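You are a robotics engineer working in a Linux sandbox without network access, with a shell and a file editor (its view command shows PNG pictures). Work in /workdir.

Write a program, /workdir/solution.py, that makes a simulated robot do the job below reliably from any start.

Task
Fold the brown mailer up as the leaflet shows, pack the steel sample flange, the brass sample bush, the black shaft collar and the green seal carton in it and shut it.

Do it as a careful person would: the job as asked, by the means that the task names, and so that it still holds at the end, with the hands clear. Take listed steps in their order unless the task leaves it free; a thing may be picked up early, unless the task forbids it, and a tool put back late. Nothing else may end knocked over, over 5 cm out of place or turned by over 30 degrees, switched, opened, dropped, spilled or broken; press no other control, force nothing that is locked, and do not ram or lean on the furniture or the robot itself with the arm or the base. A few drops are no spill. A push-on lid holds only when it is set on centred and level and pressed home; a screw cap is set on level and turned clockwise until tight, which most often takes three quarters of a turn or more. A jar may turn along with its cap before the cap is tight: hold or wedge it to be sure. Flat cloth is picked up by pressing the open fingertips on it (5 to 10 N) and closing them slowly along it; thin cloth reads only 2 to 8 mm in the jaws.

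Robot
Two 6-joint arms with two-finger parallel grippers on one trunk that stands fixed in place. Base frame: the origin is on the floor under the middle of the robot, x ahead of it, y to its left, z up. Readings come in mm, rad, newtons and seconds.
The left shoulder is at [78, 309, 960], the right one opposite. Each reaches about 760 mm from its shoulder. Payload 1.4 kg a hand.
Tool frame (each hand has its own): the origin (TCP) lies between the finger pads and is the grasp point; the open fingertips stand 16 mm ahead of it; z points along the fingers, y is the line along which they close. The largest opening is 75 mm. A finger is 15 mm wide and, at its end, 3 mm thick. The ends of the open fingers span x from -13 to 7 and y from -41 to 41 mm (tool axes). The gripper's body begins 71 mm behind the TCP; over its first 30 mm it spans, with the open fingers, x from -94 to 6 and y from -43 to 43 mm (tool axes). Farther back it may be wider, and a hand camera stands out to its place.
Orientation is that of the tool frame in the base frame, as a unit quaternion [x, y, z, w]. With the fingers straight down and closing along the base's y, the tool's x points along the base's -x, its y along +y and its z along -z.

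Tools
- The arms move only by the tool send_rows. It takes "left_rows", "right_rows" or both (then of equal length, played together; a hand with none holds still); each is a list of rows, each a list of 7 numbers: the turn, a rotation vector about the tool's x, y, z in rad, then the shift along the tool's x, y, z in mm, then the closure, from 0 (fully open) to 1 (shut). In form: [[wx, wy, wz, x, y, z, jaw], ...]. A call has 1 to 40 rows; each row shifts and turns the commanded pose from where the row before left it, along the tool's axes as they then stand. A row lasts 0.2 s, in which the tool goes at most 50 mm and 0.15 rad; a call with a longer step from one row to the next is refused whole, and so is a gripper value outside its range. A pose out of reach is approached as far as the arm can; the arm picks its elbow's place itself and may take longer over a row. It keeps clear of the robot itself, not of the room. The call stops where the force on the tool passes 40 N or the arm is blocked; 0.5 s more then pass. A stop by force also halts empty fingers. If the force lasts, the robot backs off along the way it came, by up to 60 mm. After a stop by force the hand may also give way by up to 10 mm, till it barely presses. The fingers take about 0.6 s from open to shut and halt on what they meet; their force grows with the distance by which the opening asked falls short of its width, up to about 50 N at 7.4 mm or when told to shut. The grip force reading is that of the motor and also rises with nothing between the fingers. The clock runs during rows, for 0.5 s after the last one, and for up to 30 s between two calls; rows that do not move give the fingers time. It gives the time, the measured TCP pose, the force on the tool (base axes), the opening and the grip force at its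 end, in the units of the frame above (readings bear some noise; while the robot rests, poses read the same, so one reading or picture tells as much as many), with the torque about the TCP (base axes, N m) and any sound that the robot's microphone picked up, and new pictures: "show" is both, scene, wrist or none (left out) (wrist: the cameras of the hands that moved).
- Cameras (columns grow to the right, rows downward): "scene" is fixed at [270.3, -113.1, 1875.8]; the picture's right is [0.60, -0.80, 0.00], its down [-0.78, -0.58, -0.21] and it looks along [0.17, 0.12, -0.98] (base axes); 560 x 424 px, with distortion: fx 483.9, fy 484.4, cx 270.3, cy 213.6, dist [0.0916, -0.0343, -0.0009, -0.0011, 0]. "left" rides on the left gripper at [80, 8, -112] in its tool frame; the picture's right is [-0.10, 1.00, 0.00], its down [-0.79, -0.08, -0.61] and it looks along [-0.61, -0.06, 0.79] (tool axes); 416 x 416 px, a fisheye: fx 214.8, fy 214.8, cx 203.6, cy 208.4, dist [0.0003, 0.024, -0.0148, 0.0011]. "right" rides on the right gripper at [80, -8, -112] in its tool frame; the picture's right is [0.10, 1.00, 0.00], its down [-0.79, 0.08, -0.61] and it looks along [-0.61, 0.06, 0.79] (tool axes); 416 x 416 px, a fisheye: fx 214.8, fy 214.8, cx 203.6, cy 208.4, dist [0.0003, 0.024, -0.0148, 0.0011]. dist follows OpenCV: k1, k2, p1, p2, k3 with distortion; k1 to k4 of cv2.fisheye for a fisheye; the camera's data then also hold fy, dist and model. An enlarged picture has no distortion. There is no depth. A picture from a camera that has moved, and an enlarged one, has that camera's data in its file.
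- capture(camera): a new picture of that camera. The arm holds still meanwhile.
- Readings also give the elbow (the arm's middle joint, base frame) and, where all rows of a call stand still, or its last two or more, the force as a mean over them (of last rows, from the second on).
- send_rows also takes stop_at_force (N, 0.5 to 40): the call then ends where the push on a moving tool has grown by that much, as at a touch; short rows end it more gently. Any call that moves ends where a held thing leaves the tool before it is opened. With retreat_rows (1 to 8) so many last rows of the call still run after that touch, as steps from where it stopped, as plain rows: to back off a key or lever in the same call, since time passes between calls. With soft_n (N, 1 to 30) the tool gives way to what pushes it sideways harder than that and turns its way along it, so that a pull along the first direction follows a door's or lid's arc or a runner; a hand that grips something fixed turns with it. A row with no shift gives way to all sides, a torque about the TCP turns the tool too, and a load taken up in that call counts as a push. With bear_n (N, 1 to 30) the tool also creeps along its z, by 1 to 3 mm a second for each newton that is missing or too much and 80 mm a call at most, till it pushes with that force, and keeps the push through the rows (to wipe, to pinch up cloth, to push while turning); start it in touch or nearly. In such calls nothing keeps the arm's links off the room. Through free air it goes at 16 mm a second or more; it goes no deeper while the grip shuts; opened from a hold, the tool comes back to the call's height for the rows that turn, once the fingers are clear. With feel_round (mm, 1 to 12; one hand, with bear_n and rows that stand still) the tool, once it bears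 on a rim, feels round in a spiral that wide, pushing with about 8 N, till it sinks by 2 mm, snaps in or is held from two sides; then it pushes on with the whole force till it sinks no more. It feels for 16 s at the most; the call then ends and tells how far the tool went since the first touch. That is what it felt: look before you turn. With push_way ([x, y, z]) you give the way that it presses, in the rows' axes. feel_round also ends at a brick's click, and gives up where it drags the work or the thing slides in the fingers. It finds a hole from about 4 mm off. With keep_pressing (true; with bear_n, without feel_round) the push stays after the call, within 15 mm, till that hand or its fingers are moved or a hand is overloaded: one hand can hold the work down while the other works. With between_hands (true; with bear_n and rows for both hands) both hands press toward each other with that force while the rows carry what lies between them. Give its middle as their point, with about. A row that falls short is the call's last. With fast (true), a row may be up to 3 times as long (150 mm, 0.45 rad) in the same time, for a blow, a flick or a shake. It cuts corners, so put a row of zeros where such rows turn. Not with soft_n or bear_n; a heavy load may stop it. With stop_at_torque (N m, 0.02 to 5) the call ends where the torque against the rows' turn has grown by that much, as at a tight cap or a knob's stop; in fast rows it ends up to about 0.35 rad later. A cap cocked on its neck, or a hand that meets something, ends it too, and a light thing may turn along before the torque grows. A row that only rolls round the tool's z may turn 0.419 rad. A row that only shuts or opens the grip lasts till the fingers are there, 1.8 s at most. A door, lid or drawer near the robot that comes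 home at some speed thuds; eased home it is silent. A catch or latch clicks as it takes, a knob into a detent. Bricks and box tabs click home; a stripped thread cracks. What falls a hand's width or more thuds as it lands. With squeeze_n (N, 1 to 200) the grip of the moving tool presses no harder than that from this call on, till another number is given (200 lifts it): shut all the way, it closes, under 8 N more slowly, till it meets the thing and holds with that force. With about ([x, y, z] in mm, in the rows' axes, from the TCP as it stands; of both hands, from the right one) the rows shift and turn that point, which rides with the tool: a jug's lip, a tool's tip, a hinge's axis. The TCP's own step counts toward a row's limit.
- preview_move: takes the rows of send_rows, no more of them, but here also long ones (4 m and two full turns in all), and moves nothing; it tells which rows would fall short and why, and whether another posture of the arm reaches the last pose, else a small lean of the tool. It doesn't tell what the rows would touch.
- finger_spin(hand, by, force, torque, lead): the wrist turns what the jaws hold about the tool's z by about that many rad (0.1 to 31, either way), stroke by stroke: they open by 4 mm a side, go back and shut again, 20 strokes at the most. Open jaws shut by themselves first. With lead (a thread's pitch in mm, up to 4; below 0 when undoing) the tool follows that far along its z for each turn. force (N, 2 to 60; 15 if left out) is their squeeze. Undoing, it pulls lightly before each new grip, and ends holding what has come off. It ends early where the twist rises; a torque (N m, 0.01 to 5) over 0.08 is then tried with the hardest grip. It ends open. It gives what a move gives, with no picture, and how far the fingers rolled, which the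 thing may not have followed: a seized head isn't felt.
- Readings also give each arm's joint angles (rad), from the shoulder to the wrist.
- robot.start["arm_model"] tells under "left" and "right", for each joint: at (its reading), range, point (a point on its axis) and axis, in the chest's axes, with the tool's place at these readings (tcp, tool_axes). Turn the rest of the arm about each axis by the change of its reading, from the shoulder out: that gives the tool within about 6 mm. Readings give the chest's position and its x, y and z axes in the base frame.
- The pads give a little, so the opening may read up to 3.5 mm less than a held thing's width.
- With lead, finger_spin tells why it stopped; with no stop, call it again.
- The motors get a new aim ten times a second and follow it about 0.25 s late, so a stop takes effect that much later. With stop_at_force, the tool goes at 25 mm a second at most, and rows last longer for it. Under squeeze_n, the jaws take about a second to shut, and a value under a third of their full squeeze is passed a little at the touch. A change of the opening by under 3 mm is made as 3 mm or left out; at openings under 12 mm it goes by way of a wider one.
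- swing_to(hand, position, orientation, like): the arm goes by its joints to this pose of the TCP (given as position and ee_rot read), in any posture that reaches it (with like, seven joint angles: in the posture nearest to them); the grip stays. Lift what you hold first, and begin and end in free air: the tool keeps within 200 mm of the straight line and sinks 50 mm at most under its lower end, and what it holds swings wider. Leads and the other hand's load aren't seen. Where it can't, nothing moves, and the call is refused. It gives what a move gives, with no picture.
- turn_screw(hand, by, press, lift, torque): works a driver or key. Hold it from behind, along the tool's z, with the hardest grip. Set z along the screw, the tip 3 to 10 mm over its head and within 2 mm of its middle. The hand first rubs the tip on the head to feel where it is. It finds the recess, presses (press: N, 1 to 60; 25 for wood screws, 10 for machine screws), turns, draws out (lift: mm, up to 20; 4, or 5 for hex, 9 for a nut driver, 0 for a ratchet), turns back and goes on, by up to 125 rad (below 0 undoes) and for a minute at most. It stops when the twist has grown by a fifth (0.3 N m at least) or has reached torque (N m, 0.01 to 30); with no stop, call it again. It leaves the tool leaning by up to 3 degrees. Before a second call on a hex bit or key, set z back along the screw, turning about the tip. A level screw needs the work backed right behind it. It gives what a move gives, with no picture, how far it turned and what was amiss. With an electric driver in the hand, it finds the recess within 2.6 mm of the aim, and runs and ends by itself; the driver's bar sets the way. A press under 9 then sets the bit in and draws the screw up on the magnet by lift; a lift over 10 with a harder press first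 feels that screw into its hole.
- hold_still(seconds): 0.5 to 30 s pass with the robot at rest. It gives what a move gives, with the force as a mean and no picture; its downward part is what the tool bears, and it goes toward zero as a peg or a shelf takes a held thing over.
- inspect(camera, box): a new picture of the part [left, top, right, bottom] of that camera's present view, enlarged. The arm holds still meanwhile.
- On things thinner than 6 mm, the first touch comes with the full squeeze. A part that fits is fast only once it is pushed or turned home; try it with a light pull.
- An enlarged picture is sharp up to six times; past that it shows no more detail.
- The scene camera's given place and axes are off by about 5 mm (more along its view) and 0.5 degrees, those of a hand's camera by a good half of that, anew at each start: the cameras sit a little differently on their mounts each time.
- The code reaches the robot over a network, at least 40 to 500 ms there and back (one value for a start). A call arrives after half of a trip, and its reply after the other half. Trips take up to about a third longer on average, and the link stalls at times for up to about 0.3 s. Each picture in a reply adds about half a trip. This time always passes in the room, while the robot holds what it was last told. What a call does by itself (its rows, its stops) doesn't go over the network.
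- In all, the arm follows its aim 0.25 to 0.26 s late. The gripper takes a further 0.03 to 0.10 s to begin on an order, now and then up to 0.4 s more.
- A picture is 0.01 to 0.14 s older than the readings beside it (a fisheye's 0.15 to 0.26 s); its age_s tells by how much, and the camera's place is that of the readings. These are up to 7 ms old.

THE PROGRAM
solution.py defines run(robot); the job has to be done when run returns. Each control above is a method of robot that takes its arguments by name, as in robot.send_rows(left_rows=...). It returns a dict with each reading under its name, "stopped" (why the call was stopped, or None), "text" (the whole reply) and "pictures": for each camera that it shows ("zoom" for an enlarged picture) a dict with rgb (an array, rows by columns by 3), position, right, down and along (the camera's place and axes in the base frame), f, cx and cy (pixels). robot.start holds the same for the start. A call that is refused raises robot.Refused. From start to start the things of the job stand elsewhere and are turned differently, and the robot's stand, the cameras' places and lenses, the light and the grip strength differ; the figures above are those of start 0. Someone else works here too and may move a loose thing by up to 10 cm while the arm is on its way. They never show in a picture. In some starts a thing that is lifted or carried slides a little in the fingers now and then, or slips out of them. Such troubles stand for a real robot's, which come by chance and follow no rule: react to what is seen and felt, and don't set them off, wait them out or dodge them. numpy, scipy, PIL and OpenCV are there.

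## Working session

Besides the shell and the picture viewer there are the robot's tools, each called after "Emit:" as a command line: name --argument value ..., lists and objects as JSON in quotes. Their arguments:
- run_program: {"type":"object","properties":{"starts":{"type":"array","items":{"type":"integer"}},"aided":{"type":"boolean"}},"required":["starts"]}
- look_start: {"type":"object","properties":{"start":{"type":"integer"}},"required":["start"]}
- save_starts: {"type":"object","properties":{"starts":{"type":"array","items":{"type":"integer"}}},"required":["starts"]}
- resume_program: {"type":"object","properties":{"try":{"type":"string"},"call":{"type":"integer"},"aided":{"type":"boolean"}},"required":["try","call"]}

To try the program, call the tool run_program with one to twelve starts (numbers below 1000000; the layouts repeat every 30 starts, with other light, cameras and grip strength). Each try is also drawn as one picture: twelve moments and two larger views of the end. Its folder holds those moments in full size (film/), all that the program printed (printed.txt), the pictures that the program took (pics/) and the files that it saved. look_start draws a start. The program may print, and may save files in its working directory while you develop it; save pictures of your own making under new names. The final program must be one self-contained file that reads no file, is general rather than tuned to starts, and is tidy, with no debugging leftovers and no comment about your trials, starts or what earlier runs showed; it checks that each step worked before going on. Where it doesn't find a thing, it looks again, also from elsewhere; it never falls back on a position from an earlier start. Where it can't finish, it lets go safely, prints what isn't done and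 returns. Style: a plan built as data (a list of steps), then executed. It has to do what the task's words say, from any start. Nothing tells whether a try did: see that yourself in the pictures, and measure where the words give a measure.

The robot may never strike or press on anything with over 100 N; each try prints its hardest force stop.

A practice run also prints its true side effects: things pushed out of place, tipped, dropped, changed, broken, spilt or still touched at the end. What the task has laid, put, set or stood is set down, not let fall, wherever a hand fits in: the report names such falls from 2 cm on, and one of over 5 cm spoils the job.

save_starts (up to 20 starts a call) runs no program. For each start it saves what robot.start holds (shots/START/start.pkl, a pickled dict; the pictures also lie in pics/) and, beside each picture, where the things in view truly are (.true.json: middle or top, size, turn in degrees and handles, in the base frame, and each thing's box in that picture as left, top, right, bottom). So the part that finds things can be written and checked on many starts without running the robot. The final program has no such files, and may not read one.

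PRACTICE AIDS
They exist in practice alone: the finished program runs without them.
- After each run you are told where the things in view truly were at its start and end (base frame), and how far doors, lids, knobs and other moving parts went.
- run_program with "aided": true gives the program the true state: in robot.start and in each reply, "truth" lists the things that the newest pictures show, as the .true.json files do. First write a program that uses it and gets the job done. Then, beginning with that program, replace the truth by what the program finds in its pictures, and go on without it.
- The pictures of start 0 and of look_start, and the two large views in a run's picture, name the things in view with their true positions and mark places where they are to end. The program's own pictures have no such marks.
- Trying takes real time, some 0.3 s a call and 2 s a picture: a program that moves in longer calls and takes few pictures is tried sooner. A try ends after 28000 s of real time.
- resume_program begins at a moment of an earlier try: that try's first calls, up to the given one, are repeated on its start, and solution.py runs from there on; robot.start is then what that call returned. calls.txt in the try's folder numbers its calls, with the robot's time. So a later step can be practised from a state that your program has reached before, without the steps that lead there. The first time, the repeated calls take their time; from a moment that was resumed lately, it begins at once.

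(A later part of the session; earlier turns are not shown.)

```bash
cd /workdir; ls; ls dev runs; wc -l dev/*.py
```

```text
__pycache__
dev
pics
runs
shots
solution.py
start0
dev:
bot.py
box.py
dry.py
fing.py
geo.py
guard.py
lib.py
log.sh
lp.py
mk.sh
ops.py
ops2.py
parts.py
reach.py
rect.py
sheet.py
stiff.py
t1.py
t10.py
t11.py
t12.py
t13.py
t14.py
t2.py
t3.py
t4.py
t5.py
t6.py
t7.py
t8.py
t9.py
top.py

runs:
003_start0
004_start14
005_start14
006_start14
007_start14
008_start14
009_start14
010_start10
010_start14
011_start14
012_start14
013_start25
014_start14
015_start14
016_start14
017_start14
018_start14
019_start14
020_start14
021_start14
022_start14
023_start14
024_start14
025_start14
026_start14
027_start14
028_start14
  147 dev/bot.py
   26 dev/box.py
   57 dev/dry.py
   17 dev/fing.py
   61 dev/geo.py
   13 dev/guard.py
   39 dev/lib.py
    7 dev/lp.py
   84 dev/ops.py
  109 dev/ops2.py
   17 dev/parts.py
   15 dev/reach.py
   21 dev/rect.py
   15 dev/sheet.py
   29 dev/stiff.py
   22 dev/t1.py
   10 dev/t10.py
   14 dev/t11.py
   19 dev/t12.py
    7 dev/t13.py
    8 dev/t14.py
   17 dev/t2.py
   21 dev/t3.py
   21 dev/t4.py
   15 dev/t5.py
   27 dev/t6.py
   14 dev/t7.py
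   31 dev/t8.py
   25 dev/t9.py
   18 dev/top.py
  926 total
```

```bash
cd /workdir; cat dev/lib.py dev/box.py dev/bot.py
```

```text
import numpy as np, cv2, time
from scipy.spatial.transform import Rotation as Rot
from PIL import Image
np.set_printoptions(precision=1, suppress=True, linewidth=200)
A=lambda *v: np.array(v[0] if len(v)==1 else v,float)
def unit(v): v=A(v); return v/np.linalg.norm(v)
def rot(axis,deg): return Rot.from_rotvec(unit(axis)*np.radians(deg)).as_matrix()
X_,Y_,Z_=np.eye(3)
def frame(z,x):
    z=unit(z); x=A(x); x=unit(x-z*(x@z)); return np.column_stack([x,np.cross(z,x),z])
DOWN=frame([0,0,-1],[-1,0,0])
class Kin:
    def __init__(s,model,chest):
        k=[i for i,a in enumerate(model['axis']) if np.linalg.norm(a)>.5]; s.k=k
        s.q0=A(model['at'])[k]; s.lim=A(model['range'])[k]
        s.pt=A(model['point'])[k]+chest; s.ax=np.array([unit(a) for a in A(model['axis'])[k]])
        s.p0=A(model['tcp'])+chest; s.R0=Rot.from_matrix(A(model['tool_axes']).T).as_matrix()
    def fk(s,q,full=False):
        R=np.eye(3);t=np.zeros(3);P=[];W=[]
        for a,p,d in zip(s.ax,s.pt,q-s.q0):
            P.append(R@p+t);W.append(R@a)
            K=np.array([[0,-a[2],a[1]],[a[2],0,-a[0]],[-a[1],a[0],0]])
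            r=np.eye(3)+np.sin(d)*K+(1-np.cos(d))*K@K
            t=t+R@(p-r@p);R=R@r
        p=R@s.p0+t;R=R@s.R0
        if not full: return p,R
        P=np.array(P);W=np.array(W)
        return p,R,np.vstack([np.cross(W,p-P).T,W.T]),P
    def ik(s,p,R,q=None,clip=True):
        q=(s.q0 if q is None else q).copy()
        for i in range(60):
            a,b,J,_=s.fk(q,True)
            e=np.r_[p-a,200*Rot.from_matrix(R@b.T).as_rotvec()];J[3:]*=200
            if np.linalg.norm(e)<.05:break
            d=J.T@np.linalg.solve(J@J.T+25*np.eye(6),e)
            q=q+d*min(1,.4/np.abs(d).max())
            if clip:q=np.clip(q,s.lim[:,0],s.lim[:,1])
        return q,np.linalg.norm(e)
    def margin(s,q): return np.minimum(q-s.lim[:,0],s.lim[:,1]-q)
def _side(s,n):
    m=lambda pts:[(s*u,v) for u,v in pts]
    ear=[(90,54.7),(133,54.7),(137,58.5),(137,91.3),(112.5,105.5),(90,106.8)]
    ax=(0,-s,0)
    return {n+'fe':('fw',(s*90,0),ax,m([(u,-v) for u,v in ear])),n+'be':('bw',(s*90,0),ax,m(ear)),
      n+'o':('base',(s*93.2,0),ax,m([(93.2,-52.7),(151.2,-52.7),(151.2,52.7),(93.2,52.7)])),
      n+'t':(n+'o',(s*151.2,0),ax,m([(151.2,-48.5),(158.1,-48.5),(158.1,48.5),(151.2,48.5)])),
      n+'i':(n+'t',(s*158.1,0),ax,m([(158.1,-48.5),(213,-45.6),(213,45.6),(158.1,48.5)])),
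      n+'w':('lid',(s*82.2,0),ax,m([(82.2,111.5),(98,114.5),(112,123),(123,136),(130.5,153),(130.5,184.5),(82.2,201.5)]))}
PANELS={'base':(None,None,None,[(-93.2,-51.5),(93.2,-51.5),(93.2,51.5),(-93.2,51.5)]),
  'fw':('base',(0,-51.5),(-1,0,0),[(-90,-51.5),(-90,-109),(90,-109),(90,-51.5)]),
  'bw':('base',(0,51.5),(1,0,0),[(-90,51.5),(90,51.5),(90,109.5),(-90,109.5)]),
  'lid':('bw',(0,109.5),(1,0,0),[(-82.2,109.5),(82.2,109.5),(82.2,209),(-82.2,209)]),
  'flap':('lid',(0,209),(1,0,0),[(-77.3,209),(77.3,209),(77.3,243),(72,255),(60,260.5),(-60,260.5),(-72,255),(-77.3,243)]),
  **_side(1,'r'),**_side(-1,'l')}
def folded(ang):
    T={'base':(np.eye(3),np.zeros(3))}
    for n,(par,at,ax,_) in PANELS.items():
        if par:
            R,t=T[par];r=rot(ax,ang.get(n,0));c=A(*at,1.5);T[n]=(R@r,t+R@(c-r@c))
    return T
def on(n,p,**ang):
    R,t=folded(ang)[n];return A(p)@R.T+t
SHORT={'front wall':'fw','back wall':'bw','lid':'lid','tuck flap':'flap'}
for _s in('left','right'):
    for _k,_v in{'front ear':'fe','back ear':'be','outer wall':'o','wall top':'t','inner wall':'i','lid wing':'w'}.items(): SHORT[_s+' '+_k]=_s[0]+_v
import pickle
DRY=False
def say(*a):
    if DRY: print(*a)
    else: print(*a,file=open('log.txt','a'))
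def pose_of(r,h): return A(r[h+'_position']),Rot.from_quat(r[h+'_ee_rot']).as_matrix()
def project(p,P):
    P=A(P)-p['position'];d=P@p['along'];x=P@p['right']/d;y=P@p['down']/d
    if p.get('model')=='radial':
        k1,k2,p1,p2,k3=p['dist'];r2=np.minimum(x*x+y*y,2);g=1+k1*r2+k2*r2*r2
        x,y=x*g+2*p1*x*y+p2*(r2+2*x*x),y*g+p1*(r2+2*y*y)+2*p2*x*y
    elif p.get('model')=='fisheye':
        x=P@p['right'];y=P@p['down'];r=np.hypot(x,y)+1e-9;t=np.arctan2(r,d);k=p['dist']
        g=t*(1+k[0]*t**2+k[1]*t**4+k[2]*t**6+k[3]*t**8)/r;x,y=x*g,y*g
    return np.stack([x*p['f']+p['cx'],y*p.get('fy',p['f'])+p['cy']],-1)
def n3(v): return ','.join('%.0f'%x for x in v)
def sind(a): return np.sin(np.radians(a))
def cosd(a): return np.cos(np.radians(a))
KP=A(80,80,80,10,10,10)
TIP=A(0,0,16)
class W:
    """tip point (off, tool axes) at p, tool turned R, pushing with F"""
    def __init__(s,p=None,R=None,jaw=None,F=(0,0,0),off=TIP,step=None,**ang):
        s.ang=ang
        s.p=None if p is None else A(p);s.R=R;s.jaw=jaw;s.F=A(F);s.off=A(off);s.step=step
class Arm:
    def __init__(s,h,r):
        s.h=h;s.kin=Kin(r['arm_model'][h],A(r['chest position']))
        s.dead=A([5,12,10,14,9,9],[5,19,15,11,9,8])/1000
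        s.jaw=round(1-r[h+'_opening']/75,2);s.read(r);s.sync()
    def read(s,r):
        s.p,s.R=pose_of(r,s.h);s.q=A(r[s.h+'_joint angles'])[s.kin.k];s.F=A(r[s.h+'_ft_force']);s.opening=r[s.h+'_opening']
    def sync(s,cmd=None):
        s.cmd=cmd or (s.p,s.R);off=s.aim.off if hasattr(s,'aim') else TIP;s.aim=W(s.p+s.R@off,s.R,s.jaw,off=off);s.qd=s.kin.ik(s.p,s.R,s.q)[0];s.way=np.zeros(6)
    def tip(s,off=None): return s.p+s.R@(s.aim.off if off is None else A(off))
    def command(s,q,w):
        p,R,J,_=s.kin.fk(q,True)
        tau=J[:3].T@w.F/1000+J[3:].T@np.cross(R@w.off,w.F)/1000
        qc=q+tau/KP+np.where(s.way>0,s.dead[0],0)-np.where(s.way<0,s.dead[1],0)
        return s.kin.fk(np.clip(qc,s.kin.lim[:,0]+.02,s.kin.lim[:,1]-.02))
class Bot:
    def __init__(s,robot,prev=None):
        s.robot=robot;s.r=robot.start;s.log=[];s.M=None;s.ang={};s.states={}
        if 'arm_model' not in s.r or (prev and not DRY):
            import glob
            S=pickle.load(open(glob.glob('/workdir/runs/%s*/states.pkl'%prev)[0],'rb'))
            t=max(k for k in S if k<=s.r['time']+.01);s.states={k:v for k,v in S.items() if k<=t}
            arms,M,s.ang,s.scene=pickle.loads(S[t]);s.arm={}
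            for h,(d,kin,aim) in arms.items():
                a=s.arm[h]=Arm.__new__(Arm);a.__dict__.update(d);a.kin=Kin.__new__(Kin);a.kin.__dict__.update(kin);a.aim=W();a.aim.__dict__.update(aim)
            s.M=MF(*M) if M else None
        else:
            s.arm={h:Arm(h,s.r) for h in('left','right')}
            s.scene={k:v for k,v in robot.start['pictures']['scene'].items() if k!='rgb'}
        s.L=s.arm['left'];s.R=s.arm['right']
    def save(s):
        arms={h:({k:v for k,v in a.__dict__.items() if k not in('kin','aim')},a.kin.__dict__,a.aim.__dict__) for h,a in s.arm.items()}
        s.states[s.r['time']]=pickle.dumps((arms,s.M and (s.M.o,s.M.yaw),s.ang,s.scene))
        pickle.dump(s.states,open('states.pkl','wb'));pickle.dump(s.log,open('log.pkl','wb'))
    def go(s,step=30,turn=.11,hold=0,quiet=True,**kw):
        paths={h:kw.pop(h) for h in('left','right') if h in kw}
        paths={h:(w if isinstance(w,list) else [w]) for h,w in paths.items()}
        cmds={h:[] for h in paths}
        for i in range(max(len(w) for w in paths.values())):
            n=1;seg={}
            for h,ws in paths.items():
                a=s.arm[h];w=ws[min(i,len(ws)-1)];o=a.aim
                p0=o.p+o.R@(w.off-o.off)
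                w=W(p0 if w.p is None else w.p,o.R if w.R is None else w.R,o.jaw if w.jaw is None else w.jaw,w.F,w.off,w.step,**w.ang)
                rv=Rot.from_matrix(w.R@o.R.T).as_rotvec();seg[h]=(p0,o,w,rv)
                n=max(n,np.linalg.norm(w.p-p0)/(w.step or step),np.linalg.norm(rv)/turn,np.linalg.norm(w.F-o.F)/4)
            n=int(np.ceil(n))
            for h,(p0,o,w,rv) in seg.items():
                a=s.arm[h]
                for t in np.arange(1,n+1)/n:
                    x=W(p0+t*(w.p-p0),Rot.from_rotvec(rv*t).as_matrix()@o.R,o.jaw+t*(w.jaw-o.jaw),o.F+t*(w.F-o.F),w.off)
                    q,e=a.kin.ik(x.p-x.R@x.off,x.R,a.qd)
                    if e>1: say('   UNREACHABLE',h,x.p,'%.0f'%e,a.kin.margin(q).round(2).tolist())
                    d=q-a.qd;a.way=np.where(np.abs(d)>3e-4,np.sign(d),a.way);a.qd=q
                    cmds[h].append((*a.command(q,x),x.jaw,q,{k:s.ang.get(k,0)+t*(v-s.ang.get(k,0)) for k,v in w.ang.items()}))
                a.aim=w
                if DRY: s.ang.update(w.ang)
        s.send(cmds,hold,**kw)
        if quiet is not True:
            for h in ([quiet] if quiet else list(paths)[:1]): s.tell(h)
        return s.r
    def send(s,cmds,hold=0,**kw):
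        rows={h:[] for h in cmds}
        for i in range(len(next(iter(cmds.values())))):
            n=1
            for h,c in cmds.items():
                a=s.arm[h];n=max(n,np.linalg.norm(c[i][0]-a.cmd[0])/49,Rot.from_matrix(a.cmd[1].T@c[i][1]).magnitude()/.148)
            n=int(np.ceil(n))
            for h,c in cmds.items():
                a=s.arm[h];p,R=a.cmd;w=Rot.from_matrix(R.T@c[i][1]).as_rotvec()/n;d=(c[i][0]-p)/n
                for k in range(n):
                    rows[h].append([*map(float,w),*map(float,R.T@d),float(np.clip(c[i][2],0,1))]);R=R@Rot.from_rotvec(w).as_matrix()
                a.cmd=c[i][:2];a.jaw=c[i][2]
        for h in rows: rows[h]+=[[0]*6+[rows[h][-1][6]]]*hold
        for i in range(0,len(rows[h]),40):
            s.r=s.robot.send_rows(**{h+'_rows':rows[h][i:i+40] for h in rows},**kw)
            ex=[l for l in s.r['text'].split('\n') if not l.startswith(('time','left_','right_','chest','left joints','right joints','stops so far'))]
            if ex: say('   !!',' / '.join(ex)[:300])
            if s.r['stopped']: break
        for a in s.arm.values(): a.read(s.r)
        for h in rows:
            a=s.arm[h]
            s.log.append((h,a.cmd,a.qd,a.way,a.aim.F,{k:v for k,v in s.r.items() if k!='pictures'}))
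            if s.r['stopped']: a.sync()
        s.angles();s.save()
        if ex and not s.r['stopped'] and 'reach' in ex[0]: raise RuntimeError('row fell short')
    def tell(s,h):
        a=s.arm[h];f=(lambda v:v@s.M.R) if s.M else (lambda v:v)
        say('t%.0f'%s.r['time'],h[0],'tip',n3(s.M.inv(a.tip()) if s.M else a.tip()),'e',n3(f(a.tip()-a.aim.p)),'F',n3(f(a.F)),'op%.0f'%a.opening if a.opening>1 else '',s.angles())
    def zoom(s,P,rad):
        c=project(s.scene,P);w=rad*s.scene['f']/np.linalg.norm(A(P)-s.scene['position'])
        b=[int(max(0,c[0]-w*4/3)),int(max(0,c[1]-w)),int(min(560,c[0]+w*4/3)),int(min(424,c[1]+w))]
        r=s.robot.inspect(camera='scene',box=b);s.r['truth']=r.get('truth');return r['pictures']['zoom']
    def shot(s,h):
        r=s.robot.capture(camera=h);s.r['truth']=r.get('truth');return r['pictures'][h]
    def angles(s):
        t=s.r.get('truth') or []
        for x in t:
            if 'now' in x: s.ang[SHORT[x['name'][13:]]]=x['now']
        return ' '.join(SHORT[x['name'][13:]]+'=%.0f'%x['now'] for x in t if 'now' in x and abs(x['now'])>1.9)+' '+''.join('@%.0f,%.0f,%.0f'%(*x['centre'][:2],x['yaw'])+(' tilt%s'%x['tilt'] if x['tilt'] else '') for x in t if x['name']=='brown mailer')
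class MF:
    def __init__(s,c,yaw,z=720):
        s.yaw=yaw;s.o=A(c[0],c[1],z);s.R=rot(Z_,yaw)
    def P(s,*p): return s.o+s.R@A(*p)
    def V(s,*p): return s.R@A(*p)
    def inv(s,p): return (A(p)-s.o)@s.R
    def turned(s,axis,deg,about):
        m=MF(s.o,s.yaw);m.R=s.R@rot(axis,deg);m.o=s.P(about)-m.R@A(about);return m
    def moved(s,*d):
        m=MF(s.o,s.yaw);m.R=s.R;m.o=s.P(*d);return m
def true_mf(truth):
    m=[x for x in truth if x['name']=='brown mailer'][0];return MF(m['centre'],m['yaw'])
def finger(R,side,jaw):
    """offset of the inner tip corner of the finger lying toward world direction side"""
    return A(0,np.sign(R[:,1]@side)*37.5*(1-jaw),16)

def pose(M,az,lean,cam):
    """fingers lean degrees from straight down, pointing toward az; camera toward cam (degrees from u toward v)"""
    return M.R@rot((sind(az),-cosd(az),0),lean)@frame((0,0,-1),(cosd(cam),sind(cam),0))
def pose2(M,tu,tv,cam):
    """fingers point tu degrees toward +u and tv degrees toward +v"""
    a,c=np.tan(np.radians([tu,tv]));return pose(M,np.degrees(np.arctan2(c,a)),np.degrees(np.arctan(np.hypot(a,c))),cam)
```

```bash
cd /workdir; cat dev/ops.py dev/ops2.py dev/t14.py dev/dry.py dev/mk.sh
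```

```text
WORLD=MF((0,0),0)
def ramp(p,F0,F1,n,off=TIP): return [W(p,F=A(F0)+(A(F1)-A(F0))*t,off=off) for t in np.arange(1,n+1)/n]
def locate(b,expect):
    b.M=expect if DRY else true_mf(b.r.get('truth') or b.robot.capture(camera='scene')['truth']);return b.M
def drag(b,goal,yaw,N=10):
    M=b.M;C=A(0,45,0);c0=M.P(*C);c1=MF(goal,yaw).P(*C);y0=M.yaw
    n=int(np.ceil(abs(yaw-y0)/50))
    for k in range(n):
        M=b.M;a0=M.yaw;a1=a0+(yaw-a0)/(n-k);p0=M.P(*C);p1=p0+(c1-p0)/(n-k)
        go={h:[] for h in b.arm};up={};pre={}
        for h,sg in(('left',1),('right',-1)):
            R=pose2(WORLD,12,-sg*20,180)
            P=[p0+(p1-p0)*t+rot(Z_,(a1-a0)*(t-.5))@A(0,sg*100,3) for t in np.linspace(0,1,7)]
            pre[h]=[W(P[0]+Z_*70,R,1),W(P[0]+Z_*12)]
            go[h]=[W(P[0],step=6),W(P[0],F=-Z_*N)]+[W(q,F=unit(q-p)*N*.65*min(1,np.linalg.norm(q-p)/3)-Z_*N,step=10) for p,q in zip(P,P[1:])]+[W(P[-1],F=-Z_*N)]
        b.go(**pre);b.go(**go,quiet=False,hold=1)
        b.go(**{h:[W(a.tip(),F=-Z_*2),W(a.tip()+Z_*50)] for h,a in b.arm.items()})
        M=locate(b,MF(p1-rot(Z_,a1)@C,a1));say('   want',(p1-rot(Z_,a1)@C)[:2],a1,'got',M.o[:2],M.yaw)
def press(b,h,p,R,N=14):
    b.go(**{h:[W(p+Z_*80,R,1),W(p+Z_*14)]})
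    b.go(**{h:[W(p+Z_*3),W(p+Z_*3,F=-Z_*N)]},step=8,quiet=False)
def other(h): return 'left' if h=='right' else 'right'
def edge_lift(b,h,edge,d,R,L,top,bend,push=14,gap=7):
    a=b.arm[h];off=finger(R,-d,0);p=edge-d*gap;o=b.arm[other(h)].aim
    brace=lambda k:W(o.p,F=A(0,0,o.F[2])-d*k*.5)
    g=lambda w,k=0,quiet=True,**kw:b.go(**{h:w,other(h):brace(k)},quiet=quiet or h,**kw)
    b.go(**{h:[W(p+Z_*60,R,0,off=off),W(p+Z_*14,off=off)]})
    b.go(**{h:[W(p,off=off),W(p,F=-Z_*2,off=off)]},step=8)
    p=a.tip()+d*(gap+3)
    g(ramp(p,d*3-Z_*3,d*push-Z_*3,4,off),push,quiet=False,hold=1,step=3)
    p=a.tip();arc=[]
    for th in np.linspace(0,top,6)[1:]:
        t=-Z_*sind(th)+d*cosd(th);n=Z_*cosd(th)+d*sind(th)
        arc.append(W(p+d*L*(1-cosd(th))+Z_*L*sind(th),F=t*push+n*bend*min(1,th/15),off=off))
    g(arc,push,step=8,quiet=False)
    p=a.tip()
    g([W(p,off=off),W(p-d*15,off=off),W(p-d*15+Z_*25,off=off)],step=10,quiet=False)
TCP=A(0,0,0);ZF=A(sind(25),-cosd(25),0)
def held(M,name,pt,z,x,jaw=None,F=(0,0,0),back=0,**ang):
    R,t=folded(ang)[name];Rt=M.R@R@frame(z,x)
    return W(M.P(R@A(*pt,1.5)+t)-Rt[:,2]*back,Rt,jaw,F,TCP,**ang)
def jaw_for(mm): return 1-mm/75
def flap_lift(b,top=28,push=7.5,gap=7):
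    M=b.M;h='left';a=b.L;d=M.V(0,-1,0);R=pose2(M,5,-10,180);off=finger(R,-d,0);e0=M.P(0,260.5,0);p=e0-d*gap;o=b.R.aim
    g=lambda w,k=0,quiet=True,**kw:b.go(left=w,right=W(o.p,F=A(0,0,o.F[2])-d*k*.4),quiet=quiet or h,**kw)
    b.go(left=[W(p+Z_*60,R,0,off=off),W(p+Z_*14,off=off)])
    b.go(left=[W(p,off=off),W(p,F=-Z_*2,off=off)],step=8,quiet=False)
    p=a.tip()+d*(gap+3)
    g(ramp(p,d*3-Z_*3,d*push-Z_*2,3,off),push,quiet=False,hold=1,step=3)
    sh=a.tip()-e0;arc=[]
    for th in np.linspace(0,top,9)[1:]:
        k=min(1,th/15);ang=dict(bw=th,lid=14*k,flap=6*k);q=on('flap',(0,260.5,0),**ang);t=unit(A(0,51.5,1.5)-q)
        arc.append(W(M.P(q)+sh,F=M.V(t*push+np.cross(t,X_)*1.9*k),off=off,**ang))
    g(arc[:4],push,step=12,quiet=False);g(arc[4:],push,step=12,quiet=False)
    p=a.tip()
    g([W(p,off=off),W(p-d*70+Z_*10,off=off,bw=top-15,lid=0,flap=0)],step=20,quiet=False)
def flap_grip(b):
    M=b.M;R=held(M,'flap',(0,240),ZF,-X_,flap=35).R;off=finger(R,-Z_,0);bw=b.ang.get('bw',13)+.72*b.ang.get('lid',0)
    b.go(left=[W(M.P(0,300,90),R,0,off=off),W(M.P(0,290,12),off=off),W(M.P(0,228,14),off=off)],step=20,quiet=False)
    w=held(M,'flap',(0,240),ZF,-X_,.75,bw=bw+5,lid=0,flap=15)
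    b.go(left=w,step=10,quiet=False);b.go(left=W(jaw=1,off=TCP),hold=2,quiet=False)
    return bw+5
def back_up(b,a0,top=95):
    M=b.M
    def at(a,lid,T=3): return held(M,'flap',(0,240),ZF,-X_,F=M.V(0,cosd(a),sind(a))*T+M.V(0,-sind(a),cosd(a))*lid*.25,bw=a,lid=lid,flap=np.interp(a,[20,60],[15,-8]))
    for t in (45,70,top):
        b.go(left=[at(a,10) for a in np.linspace(a0,t,5)[1:]],quiet=False,hold=1,step=20);a0=t
    b.go(left=held(M,'flap',(0,240),ZF,-X_,bw=top-15,lid=0,flap=0),quiet=False,hold=1,step=20)
    return top-15
def front_up(b,bw,tilt=40,U=40,tops=(70,90,103)):
    M=b.M
    b.go(right=[W(b.R.tip()),W(b.R.tip()+M.V(0,-30,50)),W(M.P(U,-170,170))])
    Ms=[M.turned(X_,-t,(0,51.5,0)) for t in np.linspace(0,tilt,5)[1:]]
    b.go(left=[held(m,'flap',(0,240),ZF,-X_,bw=bw) for m in Ms],quiet=False,step=20)
    g=lambda m,a,jaw,**k:held(m,'fw',(U,-85),Y_,-X_,jaw,fw=a,**k)
    b.go(right=[g(Ms[-1],0,.2,back=70),g(Ms[-1],0,.2)],step=20,quiet=False)
    b.go(right=g(Ms[-1],0,1),hold=2,quiet=False)
    b.go(left=W(jaw=.5,off=TCP),hold=1);b.go(left=[held(Ms[-1],'flap',(0,240),ZF,-X_,bw=bw,back=60),W(M.P(0,260,230))])
    b.go(right=[g(m,tilt-t,1,F=-Z_*5*(1-t/tilt)) for m,t in zip(Ms[-2::-1]+[M],np.linspace(tilt,0,5)[1:])],step=10,quiet=False);a0=tilt
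    for t in tops:
        b.go(right=[g(M,a,1,F=-Z_*6) for a in np.linspace(a0,t,4)[1:]],quiet=False,hold=1);a0=t
    b.go(right=g(M,a0-15,1,F=-Z_*2),quiet=False)
    b.go(right=g(M,a0-15,.7),hold=2,quiet=False)
    b.go(right=g(M,a0-15,.7,back=70),quiet=False)
KC=4.5/180
def crease(length,a): return KC*length*np.where(a<13,a,.4*a+7.8)
def give(a,n):
    """mm per newton of the tip along n"""
    p,R,J,_=a.kin.fk(a.qd,True);t=J[:3].T@n+J[3:].T@np.cross(R@a.aim.off,n);return (t*t/KP).sum()/1000
FLEX=.3
def sweep(b,h,chunks,brace=.5,bias=0,settle=2,step=12,tol=2.5):
    """chunks of (W, push direction, newtons); the push is corrected by the lag seen after each chunk"""
    a=b.arm[h];o=b.arm[other(h)].aim
    for i,c in enumerate(chunks+[chunks[-1][-1:]]*settle):
        ws=[W(w.p+n*FLEX*max(f+bias,0),w.R,w.jaw,w.F+n*max(f+bias,0),w.off,**w.ang) for w,n,f in c]
        go={h:ws}
        if brace: go[other(h)]=[W(o.p,F=A(*(-brace*w.F[:2]),o.F[2]),off=o.off) for w in ws]
        b.go(**go,step=step,quiet=h)
        if DRY:
            if i>=len(chunks)-1: break
            continue
        n=c[-1][1];lag=(ws[-1].p-a.tip())@n;bias+=np.clip(.7*lag/give(a,n),-3,3)
        say('      lag %.1f model %.1f bias %.1f'%(lag,c[-1][2],bias))
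        if i>=len(chunks)-1 and lag<tol: break
    return bias
def cut(pts,n): return [pts[i:i+n] for i in range(0,len(pts),n)]
def touch_edge(b,h,edge,d,R,push,gap=7):
    a=b.arm[h];off=finger(R,-d,0);p=edge-d*gap;o=b.arm[other(h)].aim
    b.go(**{h:[W(p+Z_*60,R,0,off=off),W(p+Z_*14,off=off)]})
    b.go(**{h:[W(p,off=off),W(p,F=-Z_*2,off=off)]},step=8)
    p=a.tip()+d*(gap+3)
    b.go(**{h:ramp(p,d*3-Z_*3,d*push-Z_*2,3,off),other(h):W(o.p,F=A(0,0,o.F[2])-d*push*.5)},quiet=h,hold=1,step=3)
    return off,a.tip()-edge
def front_wall(b,U=25,top=142):
    M=b.M;P=9
    press(b,'left',M.P(U,32,0),pose2(M,10,-38,180),18)
    off,sh=touch_edge(b,'right',M.P(U,-109,0),M.V(0,1,0),pose2(M,5,10,180),P)
    nrm=lambda a:M.V(0,sind(a),cosd(a))
    sweep(b,'right',cut([(W(M.P(on('fw',(U,-109,0),fw=a))+M.R@rot(-X_,a)@M.R.T@sh,F=nrm(a+90)*P,off=off,fw=a),nrm(a),1.5+crease(180,a)/45) for a in np.arange(8,73,8)],3),settle=1,step=8)
    p=b.R.tip();o=b.L.aim
    b.go(right=[W(p,off=off),W(p+M.V(0,-45,10),off=off,fw=35)],left=W(o.p,F=A(0,0,o.F[2])),quiet='right')
    a0=b.ang.get('fw',35);R=lambda a:pose2(M,10,np.interp(a,[90,160],[55,45]),180)
    at=lambda a,r=42:M.P(on('fw',(U,-51.5-r,-2.5),fw=a))
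    b.go(right=[W(M.P(U,-150,50),R(0),1),W(M.P(U,-125,14)),W(at(25))],step=20,quiet=False)
    sweep(b,'right',cut([(W(at(a),R(a),fw=a),nrm(a),crease(180,a)/42*np.clip((a-35)/45,0,1)) for a in np.linspace(35,top,12)],4),settle=1)
    b.go(right=W(b.R.tip(),F=M.V(0,4,-15)),left=[W(b.L.tip()),W(b.L.tip()+Z_*50)],quiet='right')
def back_wall(b,U=10,top=142):
    M=b.M;P=6.5;e=M.P(U,260.5,0)
    b.go(left=W(M.P(U,200,80)))
    off,sh=touch_edge(b,'left',e,M.V(0,-1,0),pose2(M,5,-10,180),P);arc=[]
    for th in np.linspace(0,26,9)[1:]:
        k=min(1,th/15);ang=dict(bw=th,lid=14*k,flap=6*k);q=on('flap',(U,260.5,0),**ang);t=unit(A(U,51.5,1.5)-q)
        arc.append((W(M.P(q)+sh,F=M.V(t*P),off=off,**ang),M.V(np.cross(t,X_)),1.2*k))
    sweep(b,'left',cut(arc,4),settle=0)
    p=b.L.tip();b.go(left=[W(p,off=off),W(p+M.V(0,70,10),off=off,bw=0,lid=14,flap=0)],step=20,quiet=False)
    R=lambda a:pose2(M,12,np.interp(a,[100,150],[-55,-40]),180)
    pol=lambda a,r:M.P(U,51.5+r*cosd(a),1.5+r*sind(a));nrm=lambda a:M.V(0,-sind(a),cosd(a))
    b.go(left=[W(M.P(U,300,70),R(0),1),W(M.P(U,285,12)),W(pol(3,174))],step=20,quiet=False)
    sweep(b,'left',cut([(W(pol(a,176),R(0),bw=a*.72,lid=a*.38),nrm(a),crease(180,a*.72)/176) for a in np.arange(14,113,14)],4),settle=0,step=25)
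    b.go(left=[W(pol(a,180),bw=42,lid=18) for a in (95,75,55,35)]+[W(pol(22,190)),W(M.P(U,130,26))],step=25,quiet=False)
    at=lambda a:M.P(on('bw',(U,51.5+44,-2.5),bw=a))
    sweep(b,'left',cut([(W(at(a),R(a),bw=a,lid=np.interp(a,[100,145],[18,-25])),nrm(a),crease(180,a)/44*np.clip((a-35)/45,0,1)) for a in np.linspace(40,top,12)],4),settle=1)
    b.go(left=W(b.L.tip(),F=M.V(0,-4,-13)),quiet=False,hold=2)
    b.go(left=[W(at(a),F=nrm(a)*(a-80)/14,bw=a) for a in (130,110,90)]+[W(at(65),bw=80,lid=0),W(M.P(U,200,90))],step=15,quiet=False)
    at=lambda a,r=42:M.P(on('fw',(25,-51.5-r,-2.5),fw=a))
    b.go(right=[W(at(a),F=M.V(0,sind(a),cosd(a))*(a-80)/14,fw=a) for a in(130,110,90)]+[W(at(65),fw=80),W(M.P(25,-170,80))],step=15,quiet=False)
HAND={1:'right',-1:'left'}
def wall_grip(M,s,jaw=None,U=50,lean=25,**k):
    return held(M,'fw',(s*U,-51.5-34),(-s*sind(lean),cosd(lean),0),(s,0,0),jaw,fw=88,**k)
def take_front(b,s):
    M=b.M;h=HAND[s]
    b.go(**{h:[wall_grip(M,s,.6,back=130),wall_grip(M,s,.6,back=55)]});b.go(**{h:wall_grip(M,s,.6)},step=15)
    b.go(**{h:wall_grip(M,s,1)},hold=2,quiet=False)
def bear(b,s,N=14):
    h=HAND[s];a=b.arm[h];w=a.aim;b.go(**{h:W(w.p,F=-Z_*N,off=w.off)},quiet=False)
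def leave(b,s,out=150):
    h=HAND[s];a=b.arm[h];w=a.aim;b.go(**{h:[W(w.p,off=w.off),W(w.p,jaw=.65,off=w.off)]},hold=2)
    b.go(**{h:[W(w.p-w.R[:,2]*75,off=w.off),W(b.M.P(s*(out+40),-40,110),off=w.off)]},quiet=False)
def turn(b,s,goal,yaw):
    M=b.M;h=HAND[s]
    b.go(**{h:[wall_grip(MF(M.o[:2]+(A(goal)-M.o[:2])*t,M.yaw+(yaw-M.yaw)*t),s) for t in np.linspace(0,1,10)[1:]]},quiet=False,hold=1)
    locate(b,MF(goal,yaw))
def ear(b,s,back,top=148,r=34):
    M=b.M;h=HAND[s];g=1 if back else -1;wall='bw' if back else 'fw';name='rl'[s<0]+wall[0]+'e';wa=b.ang.get(wall,80) if back else 88
    R=pose2(M,-s*50,25*back,90-90*s)
    def at(e,out=0): return M.P(on(name,(s*(90+r),g*(51.5+17),-3.5-out),**{wall:wa,name:e}))
    def nrm(e): return M.V(folded({wall:wa,name:e})[name][0][:,2])
    p=at(0,14)
    b.go(**{h:[W(p+M.V(s*60,0,60),R,1),W(p+M.V(s*35,0,8)),W(p)]},step=20,quiet=False)
    sweep(b,h,cut([(W(at(e),**{name:e}),nrm(e),crease(52,e)/r) for e in np.linspace(0,top,12)],4),brace=0,settle=1)
    b.go(**{h:[W(at(e),F=nrm(e)*(e-80)/35,**{name:e}) for e in (125,100,80)]+[W(at(62),**{name:79}),W(at(62)+M.V(s*25,0,25))]},step=15,quiet=False)
def side(b,s):
    M=b.M;h=HAND[s];o=other(h);n='rl'[s<0];a=b.arm[h];w=b.arm[o].aim
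    def chain(out,top,r=40,off=-3.5,v=0):
        ang={n+'o':out,n+'t':top/2,n+'i':top/2}
        return M.P(on(n+'i',(s*(158.1+r),v,off),**ang)),M.V(folded(ang)[n+'i'][0][:,2]),ang
    R=pose2(M,-s*50,0,90-90*s);T=M.R@rot(Y_,-s*8)@M.R.T;c=M.P(-s*93,0,0)
    b.go(**{o:W(c+T@(w.p-c),T@w.R,off=w.off),h:[W(M.P(s*250,0,60),R,1)]},quiet=False)
    b.go(**{h:[W(M.P(s*240,0,12)),W(M.P(s*192,0,12))]},step=20,quiet=False)
    b.go(**{o:[W(w.p,w.R,off=w.off),W(w.p,F=w.F,off=w.off)]},quiet=False)
    pts=[]
    for out,top in((12,8),(25,16),(40,26),(55,36),(70,46),(82,54),(90,62),(90,80)):
        p,nr,ang=chain(out,top,37);pts.append((W(p,**ang),nr,crease(105,out)/95))
    sweep(b,h,cut(pts,4),brace=0,settle=0,step=18)
    b.go(**{h:[W(chain(out,top,37)[0]) for out,top in((70,55),(50,40),(30,25))]+[W(M.P(s*230,0,70),**chain(46,32)[2])]},quiet=False,step=20)
    Rj=lambda t:pose2(M,-s*t,15,270);pts=[];inn=M.V(-s,0,0)
    b.go(**{h:[W(M.P(s*200,-10,125),Rj(20),0,off=finger(Rj(20),inn,0)),W(M.P(s*165,-10,78),off=finger(Rj(20),inn,0))]},quiet=False)
    for out,top,gap,t in((46,32,75,20),(62,42,75,20),(78,54,75,20),(90,66,75,20),(90,85,66,20),(90,105,50,15),(90,125,40,10),(90,145,30,5)):
        p,nr,ang=chain(out,top,40,-2,-10);j=jaw_for(gap)
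        pts.append((W(p,Rj(t),j,off=finger(Rj(t),inn,j),**ang),nr,crease(97,top/2)/42*min(1,(top-32)/30)))
    sweep(b,h,cut(pts,2),brace=0,settle=0,step=12)
    p=M.P(s*89.8,-10,19)
    b.go(**{h:[W(p,Rj(0),.8,**chain(90,170)[2]),W(p,Rj(0),1,**chain(90,180)[2])]},hold=3,quiet=False,step=6)
def run(robot):
    b=Bot(robot,'028')
    if DRY:
        b.M=M=MF((409,-19),0);b.ang=dict(fw=85,bw=76,lid=3);b.go(left=W(M.P(10,200,90),pose2(M,12,-55,180),1),right=W(M.P(25,-170,80),pose2(M,10,45,180),1));print('---')
    else: b.M=M=true_mf(robot.capture(camera='scene')['truth'])
    b.go(left=[W(M.P(-170,160,130),pose2(M,20,-20,180)),W(M.P(-170,-20,130),pose2(M,25,0,180))],right=W(A(400,-330,830),pose2(WORLD,0,30,240)))
    take_front(b,-1);turn(b,-1,(410,0),-90);bear(b,-1)
    ear(b,1,True);ear(b,1,False);b.zoom(b.M.P(0,30,30),200);b.tell('right')
# dry.py script [start] : kinematic dry run; prints guard margin, hand-hand gap, table/box clearance, joint margin per call
import sys,json
sys.path.insert(0,'/workdir/dev')
for f in('lib','box','bot','ops','ops2'): exec(open(f'/workdir/dev/{f}.py').read())
import geo
from scipy.spatial import cKDTree
def seg(a,b,n=12): return a+np.linspace(0,1,n)[:,None]*(b-a)
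RAD=np.r_[[60]*12,[47]*12,[47]*12]
def links(P): return np.vstack([seg(P[2],P[3]),seg(P[3],P[4]),seg(P[4],P[5])])
def guard(Pa,Pb): return (np.linalg.norm(links(Pa)[:,None]-links(Pb)[None],axis=2)-RAD[:,None]-RAD[None]).min()
_H={}
def cloud(h,jaw):
    k=(h,round(jaw,1))
    if k not in _H: _H[k]=np.vstack(list(geo.hand(h,k[1]).values())+[geo.cyl((-44,0,-135),(-44,0,-200),38)])
    return _H[k]
def panel_gap(P,ang,skip=()):
    """P in mailer frame -> {panel: clearance to its faces}"""
    o={}
    for n,(R,t) in folded(ang).items():
        if n in skip: continue
        Q=(P-t)@R;poly=A(PANELS[n][3]);lo,hi=poly.min(0),poly.max(0)
        Q=Q[(np.abs(Q[:,2])<45)&(Q[:,:2]>lo-40).all(1)&(Q[:,:2]<hi+40).all(1)]
        if not len(Q): continue
        e=np.roll(poly,-1,0)-poly;r=Q[:,None,:2]-poly[None]
        s=np.clip((r*e).sum(2)/(e*e).sum(1),0,1);d=np.linalg.norm(r-s[...,None]*e,axis=2).min(1)
        c=e[:,0]*r[...,1]-e[:,1]*r[...,0];ins=(c>=0).all(1)|(c<=0).all(1)
        o[n]=np.hypot(np.where(ins,0,d),Q[:,2]-1.5).min()-1.5
    return o
class Fake:
    Refused=Exception
    def __init__(s,n):
        s.start=pickle.load(open(f'/workdir/shots/{n}/start.pkl','rb'))
        s.start['truth']=json.load(open(f'/workdir/shots/{n}/pics/000_scene.true.json'))['things']
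    def hold_still(s,**k): return s.start
DRY=True
def _send(s,cmds,hold=0,**kw):
    g=hh=tb=jm=bx=999;pg={}
    for i in range(len(next(iter(cmds.values())))):
        for h,c in cmds.items():
            a=s.arm[h];a.cmd=c[i][:2];a.jaw=c[i][2];a.q=c[i][3];a.p,a.R=a.kin.fk(a.q)
            jm=min(jm,a.kin.margin(a.q).min())
        P={};C={}
        for h,a in s.arm.items():
            qc=a.kin.ik(*a.cmd,a.q)[0];P[h]=a.kin.fk(qc,True)[3];C[h]=a.p+cloud(h,a.jaw)@a.R.T
            if h in cmds:
                cc=a.cmd[0]+cloud(h,a.jaw)@a.cmd[1].T;bx=min(bx,cc[:,0].min(),P[h][3,0]-10)
                body=cloud(h,a.jaw)[:,2]<2;tb=min(tb,C[h][body,2].min()-720)
            ang=dict(s.ang)
            for c in cmds.values(): ang.update(c[i][4])
            if s.M:
                for n,d in panel_gap(s.M.inv(C[h][cloud(h,a.jaw)[:,2]<2]),ang).items(): pg[h[0]+'.'+n]=min(pg.get(h[0]+'.'+n,99),d)
        g=min(g,guard(P['left'],P['right']));hh=min(hh,cKDTree(C['left'][::3]).query(C['right'][::3],distance_upper_bound=99)[0].min(),99)
    print('  %s guard %.0f hands %.0f table %.0f minx %.0f joint %.2f'%('+'.join(h[0] for h in cmds),g,hh,tb,bx,jm),' '.join('%s:%.0f'%x for x in pg.items() if x[1]<7),'  <<<<' if g<12 or hh<10 or bx<185 or jm<.1 else '')
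Bot.send=_send;Bot.tell=lambda s,h:0;Bot.shot=lambda s,h:0;Bot.zoom=lambda s,*a:0
if __name__=='__main__':
    exec(open(sys.argv[1]).read())
    run(Fake(int(sys.argv[2]) if len(sys.argv)>2 else 14))
#!/bin/sh
cd /workdir; cat dev/lib.py dev/box.py dev/bot.py dev/ops.py dev/ops2.py $@ > solution.py
```

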